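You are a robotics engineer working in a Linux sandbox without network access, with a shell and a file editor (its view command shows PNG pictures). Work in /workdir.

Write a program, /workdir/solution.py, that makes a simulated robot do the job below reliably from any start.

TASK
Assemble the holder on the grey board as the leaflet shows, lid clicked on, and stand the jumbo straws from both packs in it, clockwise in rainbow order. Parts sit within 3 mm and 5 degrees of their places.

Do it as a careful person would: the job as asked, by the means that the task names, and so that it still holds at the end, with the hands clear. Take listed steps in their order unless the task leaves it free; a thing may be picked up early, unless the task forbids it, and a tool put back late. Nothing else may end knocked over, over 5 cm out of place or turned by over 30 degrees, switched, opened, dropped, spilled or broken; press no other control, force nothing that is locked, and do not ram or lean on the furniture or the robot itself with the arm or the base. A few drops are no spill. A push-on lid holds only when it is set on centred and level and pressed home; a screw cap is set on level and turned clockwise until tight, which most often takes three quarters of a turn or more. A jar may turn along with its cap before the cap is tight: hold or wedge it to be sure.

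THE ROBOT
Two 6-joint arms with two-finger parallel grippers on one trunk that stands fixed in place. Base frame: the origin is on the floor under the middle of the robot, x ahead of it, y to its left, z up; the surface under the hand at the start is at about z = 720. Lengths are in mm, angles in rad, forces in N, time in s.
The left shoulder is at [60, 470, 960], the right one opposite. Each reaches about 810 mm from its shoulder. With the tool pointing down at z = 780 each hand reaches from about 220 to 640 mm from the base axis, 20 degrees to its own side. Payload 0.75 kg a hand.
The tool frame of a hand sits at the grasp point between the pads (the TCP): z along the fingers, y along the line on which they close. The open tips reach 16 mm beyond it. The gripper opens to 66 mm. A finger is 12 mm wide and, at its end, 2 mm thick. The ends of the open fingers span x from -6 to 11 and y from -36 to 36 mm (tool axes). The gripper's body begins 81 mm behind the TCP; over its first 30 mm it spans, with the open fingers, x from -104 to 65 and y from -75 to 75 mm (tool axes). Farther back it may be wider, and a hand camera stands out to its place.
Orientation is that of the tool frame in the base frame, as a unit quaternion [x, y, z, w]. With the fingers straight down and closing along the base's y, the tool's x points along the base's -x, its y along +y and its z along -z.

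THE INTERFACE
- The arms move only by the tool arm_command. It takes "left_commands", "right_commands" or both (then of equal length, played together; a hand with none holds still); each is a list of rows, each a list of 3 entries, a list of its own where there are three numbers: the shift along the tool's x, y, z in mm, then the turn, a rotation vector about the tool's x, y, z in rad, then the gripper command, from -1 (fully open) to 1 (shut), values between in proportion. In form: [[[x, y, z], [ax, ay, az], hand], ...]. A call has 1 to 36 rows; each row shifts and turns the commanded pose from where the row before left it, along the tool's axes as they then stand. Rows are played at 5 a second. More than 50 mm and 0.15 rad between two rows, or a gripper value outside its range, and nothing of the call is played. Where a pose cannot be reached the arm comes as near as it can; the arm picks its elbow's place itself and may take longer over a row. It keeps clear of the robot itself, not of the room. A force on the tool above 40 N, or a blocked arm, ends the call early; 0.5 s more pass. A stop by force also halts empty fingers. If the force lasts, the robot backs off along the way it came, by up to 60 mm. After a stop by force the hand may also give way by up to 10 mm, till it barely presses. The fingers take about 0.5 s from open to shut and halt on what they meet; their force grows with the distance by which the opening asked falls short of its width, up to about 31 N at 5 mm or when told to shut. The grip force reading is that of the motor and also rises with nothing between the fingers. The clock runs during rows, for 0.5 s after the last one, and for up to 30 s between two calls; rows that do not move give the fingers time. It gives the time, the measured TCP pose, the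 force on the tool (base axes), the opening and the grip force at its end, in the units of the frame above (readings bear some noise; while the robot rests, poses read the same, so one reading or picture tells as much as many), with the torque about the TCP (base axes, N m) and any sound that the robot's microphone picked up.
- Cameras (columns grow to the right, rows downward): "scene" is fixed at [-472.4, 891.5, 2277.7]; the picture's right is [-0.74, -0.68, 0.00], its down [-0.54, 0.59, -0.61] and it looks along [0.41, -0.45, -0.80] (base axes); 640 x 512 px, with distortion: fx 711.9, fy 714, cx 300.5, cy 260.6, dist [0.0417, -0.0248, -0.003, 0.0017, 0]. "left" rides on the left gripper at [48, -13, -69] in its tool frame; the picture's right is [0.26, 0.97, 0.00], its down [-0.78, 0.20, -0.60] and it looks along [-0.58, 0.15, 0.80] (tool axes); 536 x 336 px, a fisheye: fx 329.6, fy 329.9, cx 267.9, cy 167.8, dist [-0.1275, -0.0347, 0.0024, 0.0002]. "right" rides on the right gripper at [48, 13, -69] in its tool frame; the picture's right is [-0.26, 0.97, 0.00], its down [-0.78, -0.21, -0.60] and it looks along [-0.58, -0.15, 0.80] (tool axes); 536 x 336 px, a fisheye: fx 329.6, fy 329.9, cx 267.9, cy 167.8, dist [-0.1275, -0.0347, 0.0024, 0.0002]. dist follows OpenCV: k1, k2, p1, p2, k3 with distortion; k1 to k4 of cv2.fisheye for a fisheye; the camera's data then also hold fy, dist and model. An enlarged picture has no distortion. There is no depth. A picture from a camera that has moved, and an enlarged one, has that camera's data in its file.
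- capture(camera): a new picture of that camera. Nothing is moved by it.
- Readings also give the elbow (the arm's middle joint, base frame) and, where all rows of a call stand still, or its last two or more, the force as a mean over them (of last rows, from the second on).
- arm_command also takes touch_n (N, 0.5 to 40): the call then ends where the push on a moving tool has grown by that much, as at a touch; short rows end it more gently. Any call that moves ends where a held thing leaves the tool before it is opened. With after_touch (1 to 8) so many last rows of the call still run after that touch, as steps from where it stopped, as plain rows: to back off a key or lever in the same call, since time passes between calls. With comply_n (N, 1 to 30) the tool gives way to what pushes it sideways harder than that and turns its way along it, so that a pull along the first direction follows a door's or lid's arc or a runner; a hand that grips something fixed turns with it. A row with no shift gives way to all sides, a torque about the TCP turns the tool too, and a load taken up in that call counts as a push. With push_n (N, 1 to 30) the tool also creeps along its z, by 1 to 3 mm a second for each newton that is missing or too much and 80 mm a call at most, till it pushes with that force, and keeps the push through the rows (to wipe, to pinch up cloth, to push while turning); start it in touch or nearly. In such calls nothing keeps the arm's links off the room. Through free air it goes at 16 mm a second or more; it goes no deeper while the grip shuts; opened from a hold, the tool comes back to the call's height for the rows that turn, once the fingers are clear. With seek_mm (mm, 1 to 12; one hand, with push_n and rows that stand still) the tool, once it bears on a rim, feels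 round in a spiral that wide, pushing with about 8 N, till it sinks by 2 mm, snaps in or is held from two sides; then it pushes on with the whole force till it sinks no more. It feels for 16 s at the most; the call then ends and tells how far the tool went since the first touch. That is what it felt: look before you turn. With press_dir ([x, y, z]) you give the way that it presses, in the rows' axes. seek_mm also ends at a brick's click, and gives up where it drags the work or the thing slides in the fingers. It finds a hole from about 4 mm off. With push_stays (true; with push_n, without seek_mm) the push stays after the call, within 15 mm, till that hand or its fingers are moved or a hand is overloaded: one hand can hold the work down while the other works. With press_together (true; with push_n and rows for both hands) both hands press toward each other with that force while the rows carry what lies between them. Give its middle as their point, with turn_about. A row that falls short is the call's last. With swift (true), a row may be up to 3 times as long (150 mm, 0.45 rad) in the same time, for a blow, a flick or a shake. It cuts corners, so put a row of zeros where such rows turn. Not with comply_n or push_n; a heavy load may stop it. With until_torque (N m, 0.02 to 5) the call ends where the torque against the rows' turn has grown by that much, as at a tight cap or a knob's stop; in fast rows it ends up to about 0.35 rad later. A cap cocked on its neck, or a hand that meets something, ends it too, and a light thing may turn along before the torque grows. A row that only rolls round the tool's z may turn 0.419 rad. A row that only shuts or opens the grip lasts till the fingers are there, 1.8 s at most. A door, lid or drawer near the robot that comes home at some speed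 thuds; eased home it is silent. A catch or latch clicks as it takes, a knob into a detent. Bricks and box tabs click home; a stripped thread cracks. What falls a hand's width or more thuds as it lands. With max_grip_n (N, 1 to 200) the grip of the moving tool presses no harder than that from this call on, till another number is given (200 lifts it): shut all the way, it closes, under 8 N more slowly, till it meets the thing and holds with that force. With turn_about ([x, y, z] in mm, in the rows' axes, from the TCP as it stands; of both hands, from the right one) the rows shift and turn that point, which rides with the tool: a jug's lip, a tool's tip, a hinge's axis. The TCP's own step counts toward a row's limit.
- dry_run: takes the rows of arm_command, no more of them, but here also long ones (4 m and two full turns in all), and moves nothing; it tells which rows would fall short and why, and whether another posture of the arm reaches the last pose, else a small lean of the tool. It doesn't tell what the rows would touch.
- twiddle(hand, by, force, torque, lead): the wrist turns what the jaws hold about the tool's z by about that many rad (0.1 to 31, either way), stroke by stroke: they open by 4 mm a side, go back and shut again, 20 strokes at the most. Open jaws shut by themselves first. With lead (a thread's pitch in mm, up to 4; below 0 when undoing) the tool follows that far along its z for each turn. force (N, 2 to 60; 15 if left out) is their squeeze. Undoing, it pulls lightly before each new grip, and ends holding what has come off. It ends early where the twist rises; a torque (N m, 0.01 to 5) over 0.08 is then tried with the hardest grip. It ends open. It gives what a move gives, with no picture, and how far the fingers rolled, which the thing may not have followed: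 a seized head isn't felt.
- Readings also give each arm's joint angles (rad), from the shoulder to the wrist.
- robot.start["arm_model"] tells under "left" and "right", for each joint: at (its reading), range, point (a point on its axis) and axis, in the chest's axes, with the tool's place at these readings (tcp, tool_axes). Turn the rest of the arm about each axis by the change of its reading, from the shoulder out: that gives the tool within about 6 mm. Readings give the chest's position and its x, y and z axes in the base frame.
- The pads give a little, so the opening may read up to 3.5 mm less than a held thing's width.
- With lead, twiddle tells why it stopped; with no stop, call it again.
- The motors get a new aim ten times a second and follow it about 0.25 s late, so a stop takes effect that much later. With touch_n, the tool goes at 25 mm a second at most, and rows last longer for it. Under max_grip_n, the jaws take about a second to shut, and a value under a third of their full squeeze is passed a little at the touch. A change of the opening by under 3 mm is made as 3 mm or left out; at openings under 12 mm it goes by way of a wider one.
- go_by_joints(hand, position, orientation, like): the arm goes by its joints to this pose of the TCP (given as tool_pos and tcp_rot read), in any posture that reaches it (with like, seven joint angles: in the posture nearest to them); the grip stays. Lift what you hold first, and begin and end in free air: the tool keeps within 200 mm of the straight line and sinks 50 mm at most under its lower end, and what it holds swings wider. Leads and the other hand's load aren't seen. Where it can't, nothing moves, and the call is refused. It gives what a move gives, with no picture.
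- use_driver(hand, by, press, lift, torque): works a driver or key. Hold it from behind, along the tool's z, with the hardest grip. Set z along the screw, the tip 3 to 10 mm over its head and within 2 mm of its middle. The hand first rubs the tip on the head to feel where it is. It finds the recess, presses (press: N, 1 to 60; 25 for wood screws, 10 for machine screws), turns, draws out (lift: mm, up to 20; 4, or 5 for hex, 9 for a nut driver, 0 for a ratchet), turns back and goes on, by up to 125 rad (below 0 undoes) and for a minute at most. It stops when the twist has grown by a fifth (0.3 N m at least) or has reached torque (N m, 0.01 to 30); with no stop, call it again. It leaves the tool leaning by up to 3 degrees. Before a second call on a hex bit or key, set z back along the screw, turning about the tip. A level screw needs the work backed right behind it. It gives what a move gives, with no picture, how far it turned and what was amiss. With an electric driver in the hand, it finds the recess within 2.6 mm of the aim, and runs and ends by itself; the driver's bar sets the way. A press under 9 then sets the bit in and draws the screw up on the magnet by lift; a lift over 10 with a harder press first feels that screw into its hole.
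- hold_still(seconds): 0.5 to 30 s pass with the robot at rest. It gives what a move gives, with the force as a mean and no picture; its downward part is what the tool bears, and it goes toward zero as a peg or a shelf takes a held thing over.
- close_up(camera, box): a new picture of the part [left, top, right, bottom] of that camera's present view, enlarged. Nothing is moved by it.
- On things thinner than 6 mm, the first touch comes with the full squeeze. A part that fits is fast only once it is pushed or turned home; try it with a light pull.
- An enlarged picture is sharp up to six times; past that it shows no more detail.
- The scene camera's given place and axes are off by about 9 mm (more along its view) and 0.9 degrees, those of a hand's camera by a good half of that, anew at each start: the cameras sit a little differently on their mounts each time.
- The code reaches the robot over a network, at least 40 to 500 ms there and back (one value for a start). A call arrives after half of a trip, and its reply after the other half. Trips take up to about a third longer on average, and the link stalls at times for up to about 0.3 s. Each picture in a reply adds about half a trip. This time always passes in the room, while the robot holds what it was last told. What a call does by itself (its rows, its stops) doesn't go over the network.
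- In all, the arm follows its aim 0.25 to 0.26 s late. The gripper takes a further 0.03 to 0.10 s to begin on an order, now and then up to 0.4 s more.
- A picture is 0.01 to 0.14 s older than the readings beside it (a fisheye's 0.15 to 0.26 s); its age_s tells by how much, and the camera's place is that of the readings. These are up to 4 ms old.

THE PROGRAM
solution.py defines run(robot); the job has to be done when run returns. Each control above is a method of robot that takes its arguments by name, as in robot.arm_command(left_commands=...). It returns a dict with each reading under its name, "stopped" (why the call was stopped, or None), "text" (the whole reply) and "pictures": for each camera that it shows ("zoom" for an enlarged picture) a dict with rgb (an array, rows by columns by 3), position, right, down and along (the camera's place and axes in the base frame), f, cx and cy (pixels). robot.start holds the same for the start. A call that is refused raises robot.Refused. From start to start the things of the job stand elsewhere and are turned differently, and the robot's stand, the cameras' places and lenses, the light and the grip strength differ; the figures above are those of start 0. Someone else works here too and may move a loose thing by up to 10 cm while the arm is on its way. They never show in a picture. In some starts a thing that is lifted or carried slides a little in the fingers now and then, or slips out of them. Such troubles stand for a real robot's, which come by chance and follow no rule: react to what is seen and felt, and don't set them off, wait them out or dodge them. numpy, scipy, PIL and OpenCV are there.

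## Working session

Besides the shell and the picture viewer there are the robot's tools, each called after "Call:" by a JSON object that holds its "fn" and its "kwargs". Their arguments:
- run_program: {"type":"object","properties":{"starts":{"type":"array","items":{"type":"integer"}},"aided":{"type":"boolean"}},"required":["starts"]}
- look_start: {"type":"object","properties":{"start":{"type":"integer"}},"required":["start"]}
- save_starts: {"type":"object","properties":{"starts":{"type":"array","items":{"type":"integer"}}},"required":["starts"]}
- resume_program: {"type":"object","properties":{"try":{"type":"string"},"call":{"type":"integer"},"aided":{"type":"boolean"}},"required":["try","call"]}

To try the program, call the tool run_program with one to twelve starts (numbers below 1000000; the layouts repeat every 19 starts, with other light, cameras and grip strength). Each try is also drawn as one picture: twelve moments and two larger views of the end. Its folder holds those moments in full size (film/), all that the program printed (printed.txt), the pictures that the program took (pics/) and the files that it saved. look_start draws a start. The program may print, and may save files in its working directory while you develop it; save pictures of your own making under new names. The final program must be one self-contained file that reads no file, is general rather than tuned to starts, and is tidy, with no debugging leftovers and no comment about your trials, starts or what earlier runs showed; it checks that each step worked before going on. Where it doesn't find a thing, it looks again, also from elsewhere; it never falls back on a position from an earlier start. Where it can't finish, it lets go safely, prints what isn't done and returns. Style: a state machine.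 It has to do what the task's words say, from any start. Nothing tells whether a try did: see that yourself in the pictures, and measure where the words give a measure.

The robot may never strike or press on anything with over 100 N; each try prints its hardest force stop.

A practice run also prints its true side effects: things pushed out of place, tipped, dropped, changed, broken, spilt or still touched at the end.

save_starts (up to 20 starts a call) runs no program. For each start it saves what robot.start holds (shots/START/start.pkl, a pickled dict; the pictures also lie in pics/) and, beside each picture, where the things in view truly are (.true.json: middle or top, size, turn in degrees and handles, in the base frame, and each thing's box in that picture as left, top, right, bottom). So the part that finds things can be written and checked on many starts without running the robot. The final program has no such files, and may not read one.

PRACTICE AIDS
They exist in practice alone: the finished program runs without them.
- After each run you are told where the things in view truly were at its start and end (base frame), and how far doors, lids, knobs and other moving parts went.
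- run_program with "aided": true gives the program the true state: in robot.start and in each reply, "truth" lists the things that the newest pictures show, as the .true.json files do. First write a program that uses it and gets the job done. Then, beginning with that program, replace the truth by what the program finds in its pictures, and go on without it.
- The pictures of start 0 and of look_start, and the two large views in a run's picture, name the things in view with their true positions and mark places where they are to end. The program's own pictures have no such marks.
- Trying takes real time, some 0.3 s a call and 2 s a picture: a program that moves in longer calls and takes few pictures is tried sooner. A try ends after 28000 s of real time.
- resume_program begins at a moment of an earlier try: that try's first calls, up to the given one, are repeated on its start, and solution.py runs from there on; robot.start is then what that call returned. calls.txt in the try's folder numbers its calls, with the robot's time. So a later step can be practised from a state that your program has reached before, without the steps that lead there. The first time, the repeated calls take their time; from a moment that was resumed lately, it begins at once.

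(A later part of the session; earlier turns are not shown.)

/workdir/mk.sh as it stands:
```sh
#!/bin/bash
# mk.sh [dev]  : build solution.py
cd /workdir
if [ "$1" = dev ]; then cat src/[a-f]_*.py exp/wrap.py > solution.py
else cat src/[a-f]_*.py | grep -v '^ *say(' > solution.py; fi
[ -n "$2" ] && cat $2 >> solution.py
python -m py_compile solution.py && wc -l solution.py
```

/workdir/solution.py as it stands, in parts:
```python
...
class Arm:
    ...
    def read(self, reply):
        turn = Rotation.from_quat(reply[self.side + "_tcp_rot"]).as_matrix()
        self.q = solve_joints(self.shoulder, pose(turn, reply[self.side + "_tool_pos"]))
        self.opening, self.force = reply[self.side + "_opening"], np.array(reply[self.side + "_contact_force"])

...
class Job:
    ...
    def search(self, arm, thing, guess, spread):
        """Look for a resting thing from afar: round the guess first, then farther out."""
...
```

Call:
{"fn": "run_program", "kwargs": {"starts": [113,114,115,116,117,118,124,125,126,127,128,129]}}

```text
start 113: the program ran to its end; ended at 1796 s after 865 calls; force stops 0; side effects: none; picture: runs/040_start113/film.png
truly, at the start (base frame, mm): straw holder middle [316.0, 90.0, 778.0], turned -88.0 degrees; drain insert middle [321.0, -45.0, 770.0], turned -88.0 degrees; jumbo straw middle [245.0, 479.0, 737.0], turned 90.0 degrees; jumbo straw middle [273.0, 479.0, 737.0], turned 90.0 degrees; jumbo straw middle [301.0, 480.0, 737.0], turned 90.0 degrees; jumbo straw middle [329.0, 480.0, 737.0], turned 90.0 degrees; jumbo straw middle [357.0, 480.0, 737.0], turned 90.0 degrees; jumbo straw middle [385.0, 480.0, 737.0], turned 90.0 degrees; jumbo straw middle [340.0, -248.0, 737.0], turned -85.0 degrees;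 jumbo straw middle [368.0, -246.0, 737.0], turned -85.0 degrees; jumbo straw middle [396.0, -243.0, 737.0], turned -85.0 degrees; jumbo straw middle [424.0, -241.0, 737.0], turned -85.0 degrees; jumbo straw middle [452.0, -238.0, 737.0], turned -85.0 degrees; jumbo straw middle [479.0, -236.0, 737.0], turned -85.0 degrees; holder lid middle [311.0, 227.0, 746.0], turned -88.0 degrees; straw holder leaflet middle [525.0, 100.0, 853.0], turned -90.0 degrees
truly, at the end (base frame, mm): straw holder middle [316.0, 90.0, 778.0], turned -88.0 degrees; drain insert middle [315.0, 89.0, 775.0], turned -88.0 degrees; jumbo straw middle [299.0, 58.0, 844.0], turned -83.0 degrees; jumbo straw middle [332.0, 124.0, 844.0], turned -90.0 degrees; jumbo straw middle [352.0, 92.0, 844.0], turned -89.0 degrees; jumbo straw middle [279.0, 89.0, 844.0], turned -100.0 degrees; jumbo straw middle [336.0, 61.0, 844.0], turned -20.0 degrees; jumbo straw middle [297.0, 121.0, 844.0], turned -90.0 degrees; jumbo straw middle [283.0, 106.0, 844.0], turned 102.0 degrees; jumbo straw middle [347.0, 75.0, 844.0], turned 100.0 degrees; jumbo straw middle [314.0, 126.0, 844.0], turned 111.0 degrees; jumbo straw middle [285.0, 71.0, 844.0], turned 83.0 degrees; jumbo straw middle [346.0, 109.0, 844.0], turned 111.0 degrees; jumbo straw middle [317.0, 54.0, 844.0], turned 120.0 degrees; holder lid middle [316.0, 90.0, 844.0], turned -87.0 degrees; straw pack middle [315.0, 499.0, 735.0], turned -90.0 degrees
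Done.
calls 865 pictures 149 time 1536

start 114: the program ran to its end; ended at 1780 s after 1000 calls; force stops 0; side effects: none; picture: runs/040_start114/film.png
truly, at the start (base frame, mm): straw holder middle [331.0, 56.0, 778.0], turned -88.0 degrees; drain insert middle [336.0, -79.0, 770.0], turned -88.0 degrees; jumbo straw middle [268.0, 410.0, 737.0], turned 100.0 degrees; jumbo straw middle [295.0, 415.0, 737.0], turned 100.0 degrees; jumbo straw middle [323.0, 420.0, 737.0], turned 100.0 degrees; jumbo straw middle [350.0, 425.0, 737.0], turned 100.0 degrees; jumbo straw middle [378.0, 429.0, 737.0], turned 100.0 degrees; jumbo straw middle [406.0, 434.0, 737.0], turned 100.0 degrees; jumbo straw middle [291.0, -286.0, 737.0], turned -117.0 degrees; jumbo straw middle [316.0, -298.0, 737.0], turned -117.0 degrees; jumbo straw middle [341.0, -311.0, 737.0], turned -117.0 degrees; jumbo straw middle [366.0, -324.0, 737.0], turned -117.0 degrees; jumbo straw middle [391.0, -336.0, 737.0], turned -117.0 degrees; jumbo straw middle [416.0, -349.0, 737.0], turned -117.0 degrees; holder lid middle [325.0, 193.0, 746.0], turned -88.0 degrees; straw holder leaflet middle [525.0, 50.0, 853.0], turned -90.0 degrees
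truly, at the end (base frame, mm): straw holder middle [331.0, 54.0, 778.0], turned -87.0 degrees; drain insert middle [331.0, 55.0, 775.0], turned -88.0 degrees; jumbo straw middle [314.0, 23.0, 844.0], turned -99.0 degrees; jumbo straw middle [349.0, 87.0, 844.0], turned -89.0 degrees; jumbo straw middle [367.0, 55.0, 844.0], turned -98.0 degrees; jumbo straw middle [295.0, 53.0, 844.0], turned -100.0 degrees; jumbo straw middle [350.0, 23.0, 844.0], turned -110.0 degrees; jumbo straw middle [312.0, 85.0, 844.0], turned -100.0 degrees; jumbo straw middle [300.0, 70.0, 844.0], turned 101.0 degrees; jumbo straw middle [362.0, 37.0, 844.0], turned 101.0 degrees; jumbo straw middle [330.0, 90.0, 844.0], turned 129.0 degrees; jumbo straw middle [301.0, 34.0, 844.0], turned 111.0 degrees; jumbo straw middle [361.0, 73.0, 844.0], turned 110.0 degrees; jumbo straw middle [333.0, 19.0, 844.0], turned 101.0 degrees; holder lid middle [331.0, 54.0, 844.0], turned -88.0 degrees; straw pack middle [320.0, 441.0, 735.0], turned -90.0 degrees
Setback: the orange straw of the left pack does not go into its hole
Setback: the yellow straw of the left pack does not go into its hole
Done.
calls 1000 pictures 159 time 1544

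start 115: the program ran to its end; ended at 1825 s after 931 calls; force stops 0; side effects: none; picture: runs/040_start115/film.png
truly, at the start (base frame, mm): straw holder middle [465.0, 61.0, 778.0], turned -93.0 degrees; drain insert middle [458.0, -73.0, 770.0], turned -93.0 degrees; jumbo straw middle [426.0, 412.0, 737.0], turned 80.0 degrees; jumbo straw middle [454.0, 407.0, 737.0], turned 80.0 degrees; jumbo straw middle [481.0, 403.0, 737.0], turned 80.0 degrees; jumbo straw middle [509.0, 398.0, 737.0], turned 80.0 degrees; jumbo straw middle [537.0, 393.0, 737.0], turned 80.0 degrees; jumbo straw middle [564.0, 388.0, 737.0], turned 80.0 degrees; jumbo straw middle [491.0, -272.0, 737.0], turned -100.0 degrees; jumbo straw middle [519.0, -277.0, 737.0], turned -100.0 degrees; jumbo straw middle [547.0, -282.0, 737.0], turned -100.0 degrees; jumbo straw middle [574.0, -287.0, 737.0], turned -100.0 degrees; jumbo straw middle [602.0, -292.0, 737.0], turned -100.0 degrees; jumbo straw middle [629.0, -297.0, 737.0], turned -100.0 degrees; holder lid middle [473.0, 198.0, 746.0], turned -93.0 degrees; parts board middle [465.0, 61.0, 723.0], turned -93.0 degrees
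truly, at the end (base frame, mm): straw holder middle [465.0, 62.0, 778.0], turned -93.0 degrees; drain insert middle [466.0, 63.0, 775.0], turned -93.0 degrees; jumbo straw middle [444.0, 32.0, 844.0], turned -9.0 degrees; jumbo straw middle [485.0, 92.0, 844.0], turned -79.0 degrees; jumbo straw middle [502.0, 60.0, 844.0], turned 0.0 degrees; jumbo straw middle [429.0, 64.0, 844.0], turned -90.0 degrees; jumbo straw middle [481.0, 30.0, 844.0], turned -10.0 degrees; jumbo straw middle [449.0, 95.0, 844.0], turned -101.0 degrees; jumbo straw middle [435.0, 81.0, 844.0], turned 100.0 degrees; jumbo straw middle [495.0, 41.0, 844.0], turned 91.0 degrees; jumbo straw middle [467.0, 98.0, 844.0], turned 90.0 degrees; jumbo straw middle [432.0, 46.0, 844.0], turned 10.0 degrees; jumbo straw middle [497.0, 78.0, 844.0], turned 1.0 degrees; jumbo straw middle [463.0, 25.0, 844.0], turned 22.0 degrees; holder lid middle [465.0, 62.0, 844.0], turned -94.0 degrees; straw pack middle [500.0, 418.0, 735.0], turned -100.0 degrees
Done.
calls 931 pictures 151 time 1525

start 116: the program ran to its end; ended at 1611 s after 854 calls; force stops 0; side effects: none; picture: runs/040_start116/film.png
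truly, at the start (base frame, mm): straw holder middle [479.0, 69.0, 778.0], turned -91.0 degrees; drain insert middle [477.0, -66.0, 770.0], turned -91.0 degrees; jumbo straw middle [431.0, 421.0, 737.0], turned 79.0 degrees; jumbo straw middle [459.0, 416.0, 737.0], turned 79.0 degrees; jumbo straw middle [486.0, 410.0, 737.0], turned 79.0 degrees; jumbo straw middle [514.0, 405.0, 737.0], turned 79.0 degrees; jumbo straw middle [541.0, 400.0, 737.0], turned 79.0 degrees; jumbo straw middle [569.0, 395.0, 737.0], turned 79.0 degrees; jumbo straw middle [395.0, -322.0, 737.0], turned -86.0 degrees; jumbo straw middle [423.0, -320.0, 737.0], turned -86.0 degrees; jumbo straw middle [451.0, -318.0, 737.0], turned -86.0 degrees; jumbo straw middle [479.0, -316.0, 737.0], turned -86.0 degrees; jumbo straw middle [507.0, -315.0, 737.0], turned -86.0 degrees; jumbo straw middle [535.0, -313.0, 737.0], turned -86.0 degrees; holder lid middle [480.0, 206.0, 746.0], turned -91.0 degrees; parts board middle [479.0, 69.0, 723.0], turned -91.0 degrees
truly, at the end (base frame, mm): straw holder middle [479.0, 69.0, 778.0], turned -91.0 degrees; drain insert middle [478.0, 69.0, 775.0], turned -90.0 degrees; jumbo straw middle [461.0, 39.0, 844.0], turned 0.0 degrees; jumbo straw middle [497.0, 101.0, 844.0], turned -80.0 degrees; jumbo straw middle [515.0, 69.0, 844.0], turned -1.0 degrees; jumbo straw middle [442.0, 70.0, 844.0], turned -91.0 degrees; jumbo straw middle [497.0, 38.0, 844.0], turned -10.0 degrees; jumbo straw middle [460.0, 100.0, 844.0], turned -81.0 degrees; jumbo straw middle [448.0, 87.0, 844.0], turned 20.0 degrees; jumbo straw middle [509.0, 50.0, 844.0], turned 80.0 degrees; jumbo straw middle [480.0, 105.0, 844.0], turned 80.0 degrees; jumbo straw middle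 [447.0, 51.0, 844.0], turned 10.0 degrees; jumbo straw middle [510.0, 86.0, 844.0], turned 39.0 degrees; jumbo straw middle [478.0, 33.0, 844.0], turned 20.0 degrees; holder lid middle [479.0, 69.0, 844.0], turned -91.0 degrees; straw pack middle [466.0, -337.0, 735.0], turned -86.0 degrees
Done.
calls 854 pictures 148 time 1350

start 117: the program ran to its end; ended at 1773 s after 865 calls; force stops 0; side effects: none; picture: runs/040_start117/film.png
truly, at the start (base frame, mm): straw holder middle [302.0, 11.0, 778.0], turned -87.0 degrees; drain insert middle [308.0, -124.0, 770.0], turned -87.0 degrees; jumbo straw middle [294.0, 376.0, 737.0], turned 91.0 degrees; jumbo straw middle [322.0, 377.0, 737.0], turned 91.0 degrees; jumbo straw middle [350.0, 377.0, 737.0], turned 91.0 degrees; jumbo straw middle [378.0, 378.0, 737.0], turned 91.0 degrees; jumbo straw middle [406.0, 378.0, 737.0], turned 91.0 degrees; jumbo straw middle [434.0, 379.0, 737.0], turned 91.0 degrees; jumbo straw middle [310.0, -343.0, 737.0], turned -107.0 degrees; jumbo straw middle [337.0, -351.0, 737.0], turned -107.0 degrees; jumbo straw middle [364.0, -359.0, 737.0], turned -107.0 degrees; jumbo straw middle [390.0, -368.0, 737.0], turned -107.0 degrees; jumbo straw middle [417.0, -376.0, 737.0], turned -107.0 degrees; jumbo straw middle [444.0, -384.0, 737.0], turned -107.0 degrees; holder lid middle [296.0, 147.0, 746.0], turned -87.0 degrees; straw holder leaflet middle [525.0, 0.0, 853.0], turned -90.0 degrees
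truly, at the end (base frame, mm): straw holder middle [302.0, 11.0, 778.0], turned -88.0 degrees; drain insert middle [302.0, 10.0, 775.0], turned -88.0 degrees; jumbo straw middle [285.0, -20.0, 844.0], turned -110.0 degrees; jumbo straw middle [318.0, 43.0, 844.0], turned -100.0 degrees; jumbo straw middle [337.0, 13.0, 844.0], turned -100.0 degrees; jumbo straw middle [266.0, 9.0, 844.0], turned -110.0 degrees; jumbo straw middle [321.0, -20.0, 844.0], turned -120.0 degrees; jumbo straw middle [281.0, 42.0, 844.0], turned -99.0 degrees; jumbo straw middle [269.0, 27.0, 844.0], turned 94.0 degrees; jumbo straw middle [334.0, -6.0, 844.0], turned 101.0 degrees; jumbo straw middle [299.0, 48.0, 844.0], turned 110.0 degrees; jumbo straw middle [271.0, -8.0, 844.0], turned 110.0 degrees; jumbo straw middle [332.0, 31.0, 844.0], turned 100.0 degrees; jumbo straw middle [303.0, -25.0, 844.0], turned 99.0 degrees; holder lid middle [302.0, 11.0, 844.0], turned -87.0 degrees; straw pack middle [341.0, -401.0, 735.0], turned -83.0 degrees
Done.
calls 865 pictures 150 time 1511

start 118: the program ran to its end; ended at 1850 s after 956 calls; force stops 0; side effects: none; picture: runs/040_start118/film.png
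truly, at the start (base frame, mm): straw holder middle [500.0, -51.0, 778.0], turned -89.0 degrees; drain insert middle [503.0, -186.0, 770.0], turned -89.0 degrees; jumbo straw middle [478.0, 287.0, 737.0], turned 89.0 degrees; jumbo straw middle [506.0, 287.0, 737.0], turned 89.0 degrees; jumbo straw middle [534.0, 286.0, 737.0], turned 89.0 degrees; jumbo straw middle [562.0, 286.0, 737.0], turned 89.0 degrees; jumbo straw middle [590.0, 285.0, 737.0], turned 89.0 degrees; jumbo straw middle [618.0, 285.0, 737.0], turned 89.0 degrees; jumbo straw middle [480.0, -411.0, 737.0], turned -88.0 degrees; jumbo straw middle [508.0, -410.0, 737.0], turned -88.0 degrees; jumbo straw middle [536.0, -409.0, 737.0], turned -88.0 degrees; jumbo straw middle [564.0, -408.0, 737.0], turned -88.0 degrees; jumbo straw middle [592.0, -407.0, 737.0], turned -88.0 degrees; jumbo straw middle [620.0, -406.0, 737.0], turned -88.0 degrees; holder lid middle [497.0, 86.0, 746.0], turned -89.0 degrees; parts board middle [500.0, -51.0, 723.0], turned -89.0 degrees
truly, at the end (base frame, mm): straw holder middle [500.0, -52.0, 778.0], turned -88.0 degrees; jumbo straw middle [483.0, -83.0, 844.0], turned -20.0 degrees; jumbo straw middle [518.0, -20.0, 844.0], turned -10.0 degrees; jumbo straw middle [535.0, -50.0, 844.0], turned -100.0 degrees; jumbo straw middle [463.0, -52.0, 844.0], turned -90.0 degrees; jumbo straw middle [518.0, -83.0, 844.0], turned -20.0 degrees; jumbo straw middle [481.0, -20.0, 844.0], turned -28.0 degrees; jumbo straw middle [469.0, -34.0, 844.0], turned 0.0 degrees; jumbo straw middle [531.0, -69.0, 844.0], turned 80.0 degrees; jumbo straw middle [498.0, -17.0, 844.0], turned 0.0 degrees; jumbo straw middle [469.0, -70.0, 844.0], turned 0.0 degrees; jumbo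 straw middle [530.0, -34.0, 844.0], turned 0.0 degrees; jumbo straw middle [500.0, -89.0, 844.0], turned 0.0 degrees; holder lid middle [500.0, -52.0, 844.0], turned -89.0 degrees; straw pack middle [530.0, 332.0, 735.0], turned -112.0 degrees; straw pack middle [530.0, -447.0, 735.0], turned -72.0 degrees
Done.
calls 956 pictures 153 time 1552

start 124: the program ran to its end; ended at 1977 s after 920 calls; force stops 0; side effects: none; picture: runs/040_start124/film.png
truly, at the start (base frame, mm): straw holder middle [297.0, 86.0, 778.0], turned -89.0 degrees; drain insert middle [300.0, -49.0, 770.0], turned -89.0 degrees; jumbo straw middle [284.0, 426.0, 737.0], turned 99.0 degrees; jumbo straw middle [312.0, 430.0, 737.0], turned 99.0 degrees; jumbo straw middle [339.0, 435.0, 737.0], turned 99.0 degrees; jumbo straw middle [367.0, 439.0, 737.0], turned 99.0 degrees; jumbo straw middle [394.0, 444.0, 737.0], turned 99.0 degrees; jumbo straw middle [422.0, 448.0, 737.0], turned 99.0 degrees; jumbo straw middle [310.0, -232.0, 737.0], turned -95.0 degrees; jumbo straw middle [338.0, -235.0, 737.0], turned -95.0 degrees; jumbo straw middle [366.0, -238.0, 737.0], turned -95.0 degrees; jumbo straw middle [394.0, -240.0, 737.0], turned -95.0 degrees; jumbo straw middle [422.0, -243.0, 737.0], turned -95.0 degrees; jumbo straw middle [449.0, -246.0, 737.0], turned -95.0 degrees; holder lid middle [295.0, 223.0, 746.0], turned -89.0 degrees; straw holder leaflet middle [525.0, 100.0, 853.0], turned -90.0 degrees
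truly, at the end (base frame, mm): straw holder middle [297.0, 87.0, 778.0], turned -89.0 degrees; drain insert middle [298.0, 87.0, 775.0], turned -89.0 degrees; jumbo straw middle [278.0, 57.0, 844.0], turned -90.0 degrees; jumbo straw middle [315.0, 117.0, 844.0], turned -89.0 degrees; jumbo straw middle [334.0, 86.0, 844.0], turned -98.0 degrees; jumbo straw middle [261.0, 87.0, 844.0], turned -99.0 degrees; jumbo straw middle [315.0, 56.0, 844.0], turned -100.0 degrees; jumbo straw middle [279.0, 118.0, 844.0], turned -109.0 degrees; jumbo straw middle [266.0, 105.0, 844.0], turned 99.0 degrees; jumbo straw middle [329.0, 69.0, 844.0], turned 111.0 degrees; jumbo straw middle [297.0, 123.0, 844.0], turned 110.0 degrees; jumbo straw middle [266.0, 69.0, 844.0], turned 111.0 degrees; jumbo straw middle [328.0, 105.0, 844.0], turned 110.0 degrees; jumbo straw middle [296.0, 50.0, 844.0], turned 110.0 degrees; holder lid middle [297.0, 87.0, 844.0], turned -90.0 degrees; straw pack middle [336.0, 463.0, 735.0], turned -91.0 degrees
Done.
calls 920 pictures 153 time 1651

start 125: the program ran to its end; ended at 1795 s after 858 calls; force stops 0; side effects: none; picture: runs/040_start125/film.png
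truly, at the start (base frame, mm): straw holder middle [298.0, -16.0, 778.0], turned -92.0 degrees; drain insert middle [292.0, -151.0, 770.0], turned -92.0 degrees; jumbo straw middle [278.0, 306.0, 737.0], turned 109.0 degrees; jumbo straw middle [304.0, 315.0, 737.0], turned 109.0 degrees; jumbo straw middle [331.0, 324.0, 737.0], turned 109.0 degrees; jumbo straw middle [357.0, 333.0, 737.0], turned 109.0 degrees; jumbo straw middle [384.0, 342.0, 737.0], turned 109.0 degrees; jumbo straw middle [410.0, 351.0, 737.0], turned 109.0 degrees; jumbo straw middle [285.0, -355.0, 737.0], turned -91.0 degrees; jumbo straw middle [313.0, -356.0, 737.0], turned -91.0 degrees; jumbo straw middle [341.0, -356.0, 737.0], turned -91.0 degrees; jumbo straw middle [369.0, -357.0, 737.0], turned -91.0 degrees; jumbo straw middle [397.0, -358.0, 737.0], turned -91.0 degrees; jumbo straw middle [425.0, -358.0, 737.0], turned -91.0 degrees; holder lid middle [303.0, 120.0, 746.0], turned -92.0 degrees; straw holder leaflet middle [525.0, 0.0, 853.0], turned -90.0 degrees
truly, at the end (base frame, mm): straw holder middle [297.0, -16.0, 778.0], turned -92.0 degrees; drain insert middle [297.0, -16.0, 775.0], turned -92.0 degrees; jumbo straw middle [278.0, -47.0, 844.0], turned -102.0 degrees; jumbo straw middle [316.0, 15.0, 844.0], turned -101.0 degrees; jumbo straw middle [333.0, -17.0, 844.0], turned -101.0 degrees; jumbo straw middle [261.0, -14.0, 844.0], turned -111.0 degrees; jumbo straw middle [313.0, -48.0, 844.0], turned -111.0 degrees; jumbo straw middle [279.0, 16.0, 844.0], turned -111.0 degrees; jumbo straw middle [267.0, 2.0, 844.0], turned 89.0 degrees; jumbo straw middle [327.0, -35.0, 844.0], turned 89.0 degrees; jumbo straw middle [298.0, 19.0, 844.0], turned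 111.0 degrees; jumbo straw middle [265.0, -33.0, 844.0], turned 101.0 degrees; jumbo straw middle [328.0, 2.0, 844.0], turned 100.0 degrees; jumbo straw middle [296.0, -52.0, 844.0], turned 100.0 degrees; holder lid middle [297.0, -16.0, 844.0], turned -92.0 degrees; straw pack middle [334.0, -394.0, 735.0], turned -81.0 degrees
Done.
calls 858 pictures 149 time 1520

start 126: the program ran to its end; ended at 1707 s after 927 calls; force stops 0; side effects: none; picture: runs/040_start126/film.png
truly, at the start (base frame, mm): straw holder middle [407.0, -59.0, 778.0], turned -93.0 degrees; drain insert middle [400.0, -194.0, 770.0], turned -93.0 degrees; jumbo straw middle [371.0, 271.0, 737.0], turned 100.0 degrees; jumbo straw middle [399.0, 276.0, 737.0], turned 100.0 degrees; jumbo straw middle [426.0, 281.0, 737.0], turned 100.0 degrees; jumbo straw middle [454.0, 286.0, 737.0], turned 100.0 degrees; jumbo straw middle [481.0, 290.0, 737.0], turned 100.0 degrees; jumbo straw middle [509.0, 295.0, 737.0], turned 100.0 degrees; jumbo straw middle [476.0, -390.0, 737.0], turned -87.0 degrees; jumbo straw middle [504.0, -388.0, 737.0], turned -87.0 degrees; jumbo straw middle [532.0, -386.0, 737.0], turned -87.0 degrees; jumbo straw middle [560.0, -385.0, 737.0], turned -87.0 degrees; jumbo straw middle [588.0, -383.0, 737.0], turned -87.0 degrees; jumbo straw middle [616.0, -382.0, 737.0], turned -87.0 degrees; holder lid middle [415.0, 78.0, 746.0], turned -93.0 degrees; parts board middle [407.0, -59.0, 723.0], turned -93.0 degrees
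truly, at the end (base frame, mm): straw holder middle [407.0, -60.0, 778.0], turned -93.0 degrees; drain insert middle [408.0, -61.0, 775.0], turned -92.0 degrees; jumbo straw middle [387.0, -90.0, 844.0], turned -19.0 degrees; jumbo straw middle [427.0, -29.0, 844.0], turned -9.0 degrees; jumbo straw middle [443.0, -62.0, 844.0], turned -9.0 degrees; jumbo straw middle [371.0, -57.0, 844.0], turned -99.0 degrees; jumbo straw middle [422.0, -92.0, 844.0], turned -99.0 degrees; jumbo straw middle [390.0, -27.0, 844.0], turned -98.0 degrees; jumbo straw middle [377.0, -41.0, 844.0], turned 10.0 degrees; jumbo straw middle [438.0, -79.0, 844.0], turned 100.0 degrees; jumbo straw middle [410.0, -25.0, 844.0], turned 12.0 degrees; jumbo straw middle [376.0, -77.0, 844.0], turned 11.0 degrees; jumbo straw middle [439.0, -44.0, 844.0], turned 9.0 degrees; jumbo straw middle [406.0, -96.0, 844.0], turned 10.0 degrees; holder lid middle [407.0, -60.0, 844.0], turned -93.0 degrees; straw pack middle [417.0, 332.0, 735.0], turned -99.0 degrees
Done.
calls 927 pictures 152 time 1456

start 127: the program ran to its end; ended at 2008 s after 1005 calls; force stops 0; side effects: none; picture: runs/040_start127/film.png
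truly, at the start (base frame, mm): straw holder middle [509.0, 66.0, 778.0], turned -92.0 degrees; drain insert middle [505.0, -69.0, 770.0], turned -92.0 degrees; jumbo straw middle [448.0, 427.0, 737.0], turned 82.0 degrees; jumbo straw middle [476.0, 423.0, 737.0], turned 82.0 degrees; jumbo straw middle [503.0, 419.0, 737.0], turned 82.0 degrees; jumbo straw middle [531.0, 415.0, 737.0], turned 82.0 degrees; jumbo straw middle [559.0, 412.0, 737.0], turned 82.0 degrees; jumbo straw middle [587.0, 408.0, 737.0], turned 82.0 degrees; jumbo straw middle [503.0, -277.0, 737.0], turned -107.0 degrees; jumbo straw middle [530.0, -285.0, 737.0], turned -107.0 degrees; jumbo straw middle [557.0, -293.0, 737.0], turned -107.0 degrees; jumbo straw middle [583.0, -301.0, 737.0], turned -107.0 degrees; jumbo straw middle [610.0, -309.0, 737.0], turned -107.0 degrees; jumbo straw middle [637.0, -317.0, 737.0], turned -107.0 degrees; holder lid middle [513.0, 203.0, 746.0], turned -92.0 degrees; parts board middle [509.0, 66.0, 723.0], turned -92.0 degrees
truly, at the end (base frame, mm): straw holder middle [508.0, 67.0, 778.0], turned -92.0 degrees; drain insert middle [507.0, 66.0, 775.0], turned -91.0 degrees; jumbo straw middle [489.0, 36.0, 844.0], turned 0.0 degrees; jumbo straw middle [527.0, 98.0, 844.0], turned -81.0 degrees; jumbo straw middle [544.0, 66.0, 844.0], turned -80.0 degrees; jumbo straw middle [471.0, 68.0, 844.0], turned -80.0 degrees; jumbo straw middle [525.0, 36.0, 844.0], turned -1.0 degrees; jumbo straw middle [490.0, 98.0, 844.0], turned -80.0 degrees; jumbo straw middle [477.0, 86.0, 844.0], turned 91.0 degrees; jumbo straw middle [539.0, 47.0, 844.0], turned 72.0 degrees; jumbo straw middle [509.0, 102.0, 844.0], turned 30.0 degrees; jumbo straw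 middle [476.0, 48.0, 844.0], turned 9.0 degrees; jumbo straw middle [540.0, 83.0, 844.0], turned 41.0 degrees; jumbo straw middle [507.0, 30.0, 844.0], turned 20.0 degrees; holder lid middle [508.0, 67.0, 844.0], turned -91.0 degrees; straw pack middle [521.0, 435.0, 735.0], turned -98.0 degrees
Done.
calls 1005 pictures 155 time 1654

start 128: the program ran to its end; ended at 1961 s after 910 calls; force stops 0; side effects: none; picture: runs/040_start128/film.png
truly, at the start (base frame, mm): straw holder middle [412.0, -51.0, 778.0], turned -89.0 degrees; drain insert middle [414.0, -186.0, 770.0], turned -89.0 degrees; jumbo straw middle [360.0, 322.0, 737.0], turned 92.0 degrees; jumbo straw middle [388.0, 322.0, 737.0], turned 92.0 degrees; jumbo straw middle [416.0, 323.0, 737.0], turned 92.0 degrees; jumbo straw middle [444.0, 324.0, 737.0], turned 92.0 degrees; jumbo straw middle [472.0, 325.0, 737.0], turned 92.0 degrees; jumbo straw middle [500.0, 326.0, 737.0], turned 92.0 degrees; jumbo straw middle [452.0, -420.0, 737.0], turned -84.0 degrees; jumbo straw middle [480.0, -417.0, 737.0], turned -84.0 degrees; jumbo straw middle [507.0, -414.0, 737.0], turned -84.0 degrees; jumbo straw middle [535.0, -411.0, 737.0], turned -84.0 degrees; jumbo straw middle [563.0, -409.0, 737.0], turned -84.0 degrees; jumbo straw middle [591.0, -406.0, 737.0], turned -84.0 degrees; holder lid middle [411.0, 86.0, 746.0], turned -89.0 degrees; parts board middle [412.0, -51.0, 723.0], turned -89.0 degrees
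truly, at the end (base frame, mm): straw holder middle [412.0, -51.0, 778.0], turned -89.0 degrees; drain insert middle [412.0, -52.0, 775.0], turned -89.0 degrees; jumbo straw middle [396.0, -83.0, 844.0], turned -18.0 degrees; jumbo straw middle [430.0, -19.0, 844.0], turned -9.0 degrees; jumbo straw middle [448.0, -51.0, 844.0], turned -9.0 degrees; jumbo straw middle [377.0, -53.0, 844.0], turned -99.0 degrees; jumbo straw middle [430.0, -82.0, 844.0], turned -9.0 degrees; jumbo straw middle [394.0, -20.0, 844.0], turned -99.0 degrees; jumbo straw middle [381.0, -35.0, 844.0], turned 11.0 degrees; jumbo straw middle [444.0, -70.0, 844.0], turned 91.0 degrees; jumbo straw middle [412.0, -15.0, 844.0], turned 101.0 degrees; jumbo straw middle [382.0, -70.0, 844.0], turned 10.0 degrees; jumbo straw middle [443.0, -33.0, 844.0], turned 1.0 degrees; jumbo straw middle [412.0, -88.0, 844.0], turned 1.0 degrees; holder lid middle [412.0, -51.0, 844.0], turned -89.0 degrees; straw pack middle [414.0, 354.0, 735.0], turned -98.0 degrees
Setback: the blue straw of the left pack does not go into its hole
Done.
calls 910 pictures 151 time 1632

start 129: the program ran to its end; ended at 1861 s after 926 calls; force stops 0; side effects: none; picture: runs/040_start129/film.png
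truly, at the start (base frame, mm): straw holder middle [453.0, 34.0, 778.0], turned -88.0 degrees; drain insert middle [457.0, -101.0, 770.0], turned -88.0 degrees; jumbo straw middle [430.0, 413.0, 737.0], turned 102.0 degrees; jumbo straw middle [458.0, 419.0, 737.0], turned 102.0 degrees; jumbo straw middle [485.0, 425.0, 737.0], turned 102.0 degrees; jumbo straw middle [512.0, 432.0, 737.0], turned 102.0 degrees; jumbo straw middle [540.0, 438.0, 737.0], turned 102.0 degrees; jumbo straw middle [567.0, 444.0, 737.0], turned 102.0 degrees; jumbo straw middle [492.0, -329.0, 737.0], turned -73.0 degrees; jumbo straw middle [519.0, -321.0, 737.0], turned -73.0 degrees; jumbo straw middle [545.0, -312.0, 737.0], turned -73.0 degrees; jumbo straw middle [572.0, -304.0, 737.0], turned -73.0 degrees; jumbo straw middle [599.0, -296.0, 737.0], turned -73.0 degrees; jumbo straw middle [626.0, -288.0, 737.0], turned -73.0 degrees; holder lid middle [449.0, 171.0, 746.0], turned -88.0 degrees; parts board middle [453.0, 34.0, 723.0], turned -88.0 degrees
truly, at the end (base frame, mm): straw holder middle [453.0, 34.0, 778.0], turned -88.0 degrees; drain insert middle [454.0, 33.0, 775.0], turned -89.0 degrees; jumbo straw middle [436.0, 3.0, 844.0], turned -9.0 degrees; jumbo straw middle [469.0, 66.0, 844.0], turned -90.0 degrees; jumbo straw middle [488.0, 34.0, 844.0], turned -89.0 degrees; jumbo straw middle [416.0, 34.0, 844.0], turned -89.0 degrees; jumbo straw middle [471.0, 4.0, 844.0], turned 1.0 degrees; jumbo straw middle [434.0, 64.0, 844.0], turned -89.0 degrees; jumbo straw middle [421.0, 51.0, 844.0], turned 11.0 degrees; jumbo straw middle [484.0, 16.0, 844.0], turned 91.0 degrees; jumbo straw middle [452.0, 69.0, 844.0], turned 11.0 degrees; jumbo straw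 middle [422.0, 14.0, 844.0], turned 10.0 degrees; jumbo straw middle [484.0, 53.0, 844.0], turned 10.0 degrees; jumbo straw middle [453.0, -3.0, 844.0], turned 9.0 degrees; holder lid middle [453.0, 34.0, 844.0], turned -88.0 degrees; straw pack middle [471.0, 454.0, 735.0], turned -91.0 degrees
Setback: the blue straw of the right pack does not go into its hole
Done.
calls 926 pictures 154 time 1549
```

```bash
cd /workdir; python - <<'EOF'
import glob,re,numpy as np
for r in ('035','040'):
    v=np.array([re.search(r'stayed \d \[(.*)\]',l).group(1).split() for f in glob.glob(f'runs/{r}*/log.txt') for l in open(f) if re.search(r'stayed \d \[',l)],float)
    print(r,len(v),'x pct',np.percentile(v[:,3],[0,2,10,50,90,98,100]).round(1),'yaw',np.abs(v[:,2]).max())
EOF
rm -rf /tmp/src_040; cp -r src /tmp/src_040; ./mk.sh; grep -n 'say(\|DEV\|open(\|truth\|pickle' solution.py; awk 'length>120{print FNR": "length}' solution.py; grep -n '#' solution.py | grep -iv '^[0-9]*:# ---\|# ----' | grep -i 'run\b\|trial\|start\b\|test\|earlier' ; python - <<'EOF'
import ast,collections,re
src=open('/workdir/solution.py').read(); t=ast.parse(src)
names=collections.Counter(re.findall(r'[A-Za-z_]\w*',src))
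defs=[n.name for n in ast.walk(t) if isinstance(n,(ast.FunctionDef,ast.ClassDef))]+[x.id for n in ast.walk(t) if isinstance(n,ast.Name) and isinstance(n.ctx,ast.Store) for x in [n]]+[n.attr for n in ast.walk(t) if isinstance(n,ast.Attribute) and isinstance(n.ctx,ast.Store)]+[a.asname or a.name for n in ast.walk(t) if isinstance(n,(ast.Import,ast.ImportFrom)) for a in n.names]
print('used once:',sorted({d for d in defs if names[d]<2}))
for f in ast.walk(t):
    if isinstance(f,ast.FunctionDef):
        st={n.id for n in ast.walk(f) if isinstance(n,ast.Name) and isinstance(n.ctx,ast.Store)}|{a.arg for a in f.args.args}; ld={n.id for n in ast.walk(f) if isinstance(n,ast.Name) and isinstance(n.ctx,ast.Load)}
        if st-ld-{'_','self','cls'}: print('unused in',f.name,st-ld-{'_','self','cls'})
EOF
```

```text
035 138 x pct [-9.8 -3.4 -2.2  0.2  3.1  6.7  7.4] yaw 5.1
040 150 x pct [-5.8 -4.7 -2.5  0.   3.   6.3  7.9] yaw 2.0
1859 solution.py
1104:            # The thing has been moved: the earlier sightings belong to its earlier place.
used once: []
unused in outline {'eye'}
unused in outline {'eye'}
```

```bash
cd /workdir && wc -l solution.py && python -c "import ast;ast.parse(open('solution.py').read());print('ok')" && grep -nE "say\(|DEV|open\(|truth|pickle" solution.py | head; md5sum solution.py; sed -n 1,60p solution.py
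```

```text
1859 solution.py
ok
f386955230bfb26afa2e47fbe6054f96  solution.py
import copy
import itertools

import cv2
import numpy as np
from scipy.optimize import least_squares, linear_sum_assignment
from scipy.sparse.csgraph import dijkstra
from scipy.spatial.distance import cdist
from scipy.spatial.transform import Rotation

# ---------------------------------------------------------------- geometry
# Poses are 4 x 4 matrices, lengths mm, angles rad. Most helpers take batches.

UP = np.array([0.0, 0.0, 1.0])


def unit(v):
    v = np.asarray(v, float)
    return v / np.maximum(np.linalg.norm(v, axis=-1, keepdims=True), 1e-12)


def wrap(angle, period=2 * np.pi):
    return (angle + period / 2) % period - period / 2


def level(heading):
    """The horizontal unit vector with this heading."""
    return np.stack([np.cos(heading), np.sin(heading), np.zeros_like(heading, float)], -1)


def heading_of(v):
    return np.arctan2(v[..., 1], v[..., 0])


def spin(axis, angle):
    """Rotation about the coordinate axis 0, 1 or 2."""
    angle = np.asarray(angle, float)
    i, j = (axis + 1) % 3, (axis + 2) % 3
    R = np.zeros(angle.shape + (3, 3))
    R[..., axis, axis] = 1
    R[..., i, i] = R[..., j, j] = np.cos(angle)
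    R[..., j, i] = np.sin(angle)
    R[..., i, j] = -R[..., j, i]
    return R


def exp_rot(v):
    return Rotation.from_rotvec(np.array(v, float)).as_matrix()


def log_rot(R):
    return Rotation.from_matrix(np.array(R, float)).as_rotvec()


def pose(R=None, p=(0.0, 0.0, 0.0)):
    R, p = np.eye(3) if R is None else np.asarray(R), np.asarray(p, float)
    T = np.zeros(np.broadcast_shapes(R.shape[:-2], p.shape[:-1]) + (4, 4))
    T[..., :3, :3], T[..., :3, 3], T[..., 3, 3] = R, p, 1
    return T
```

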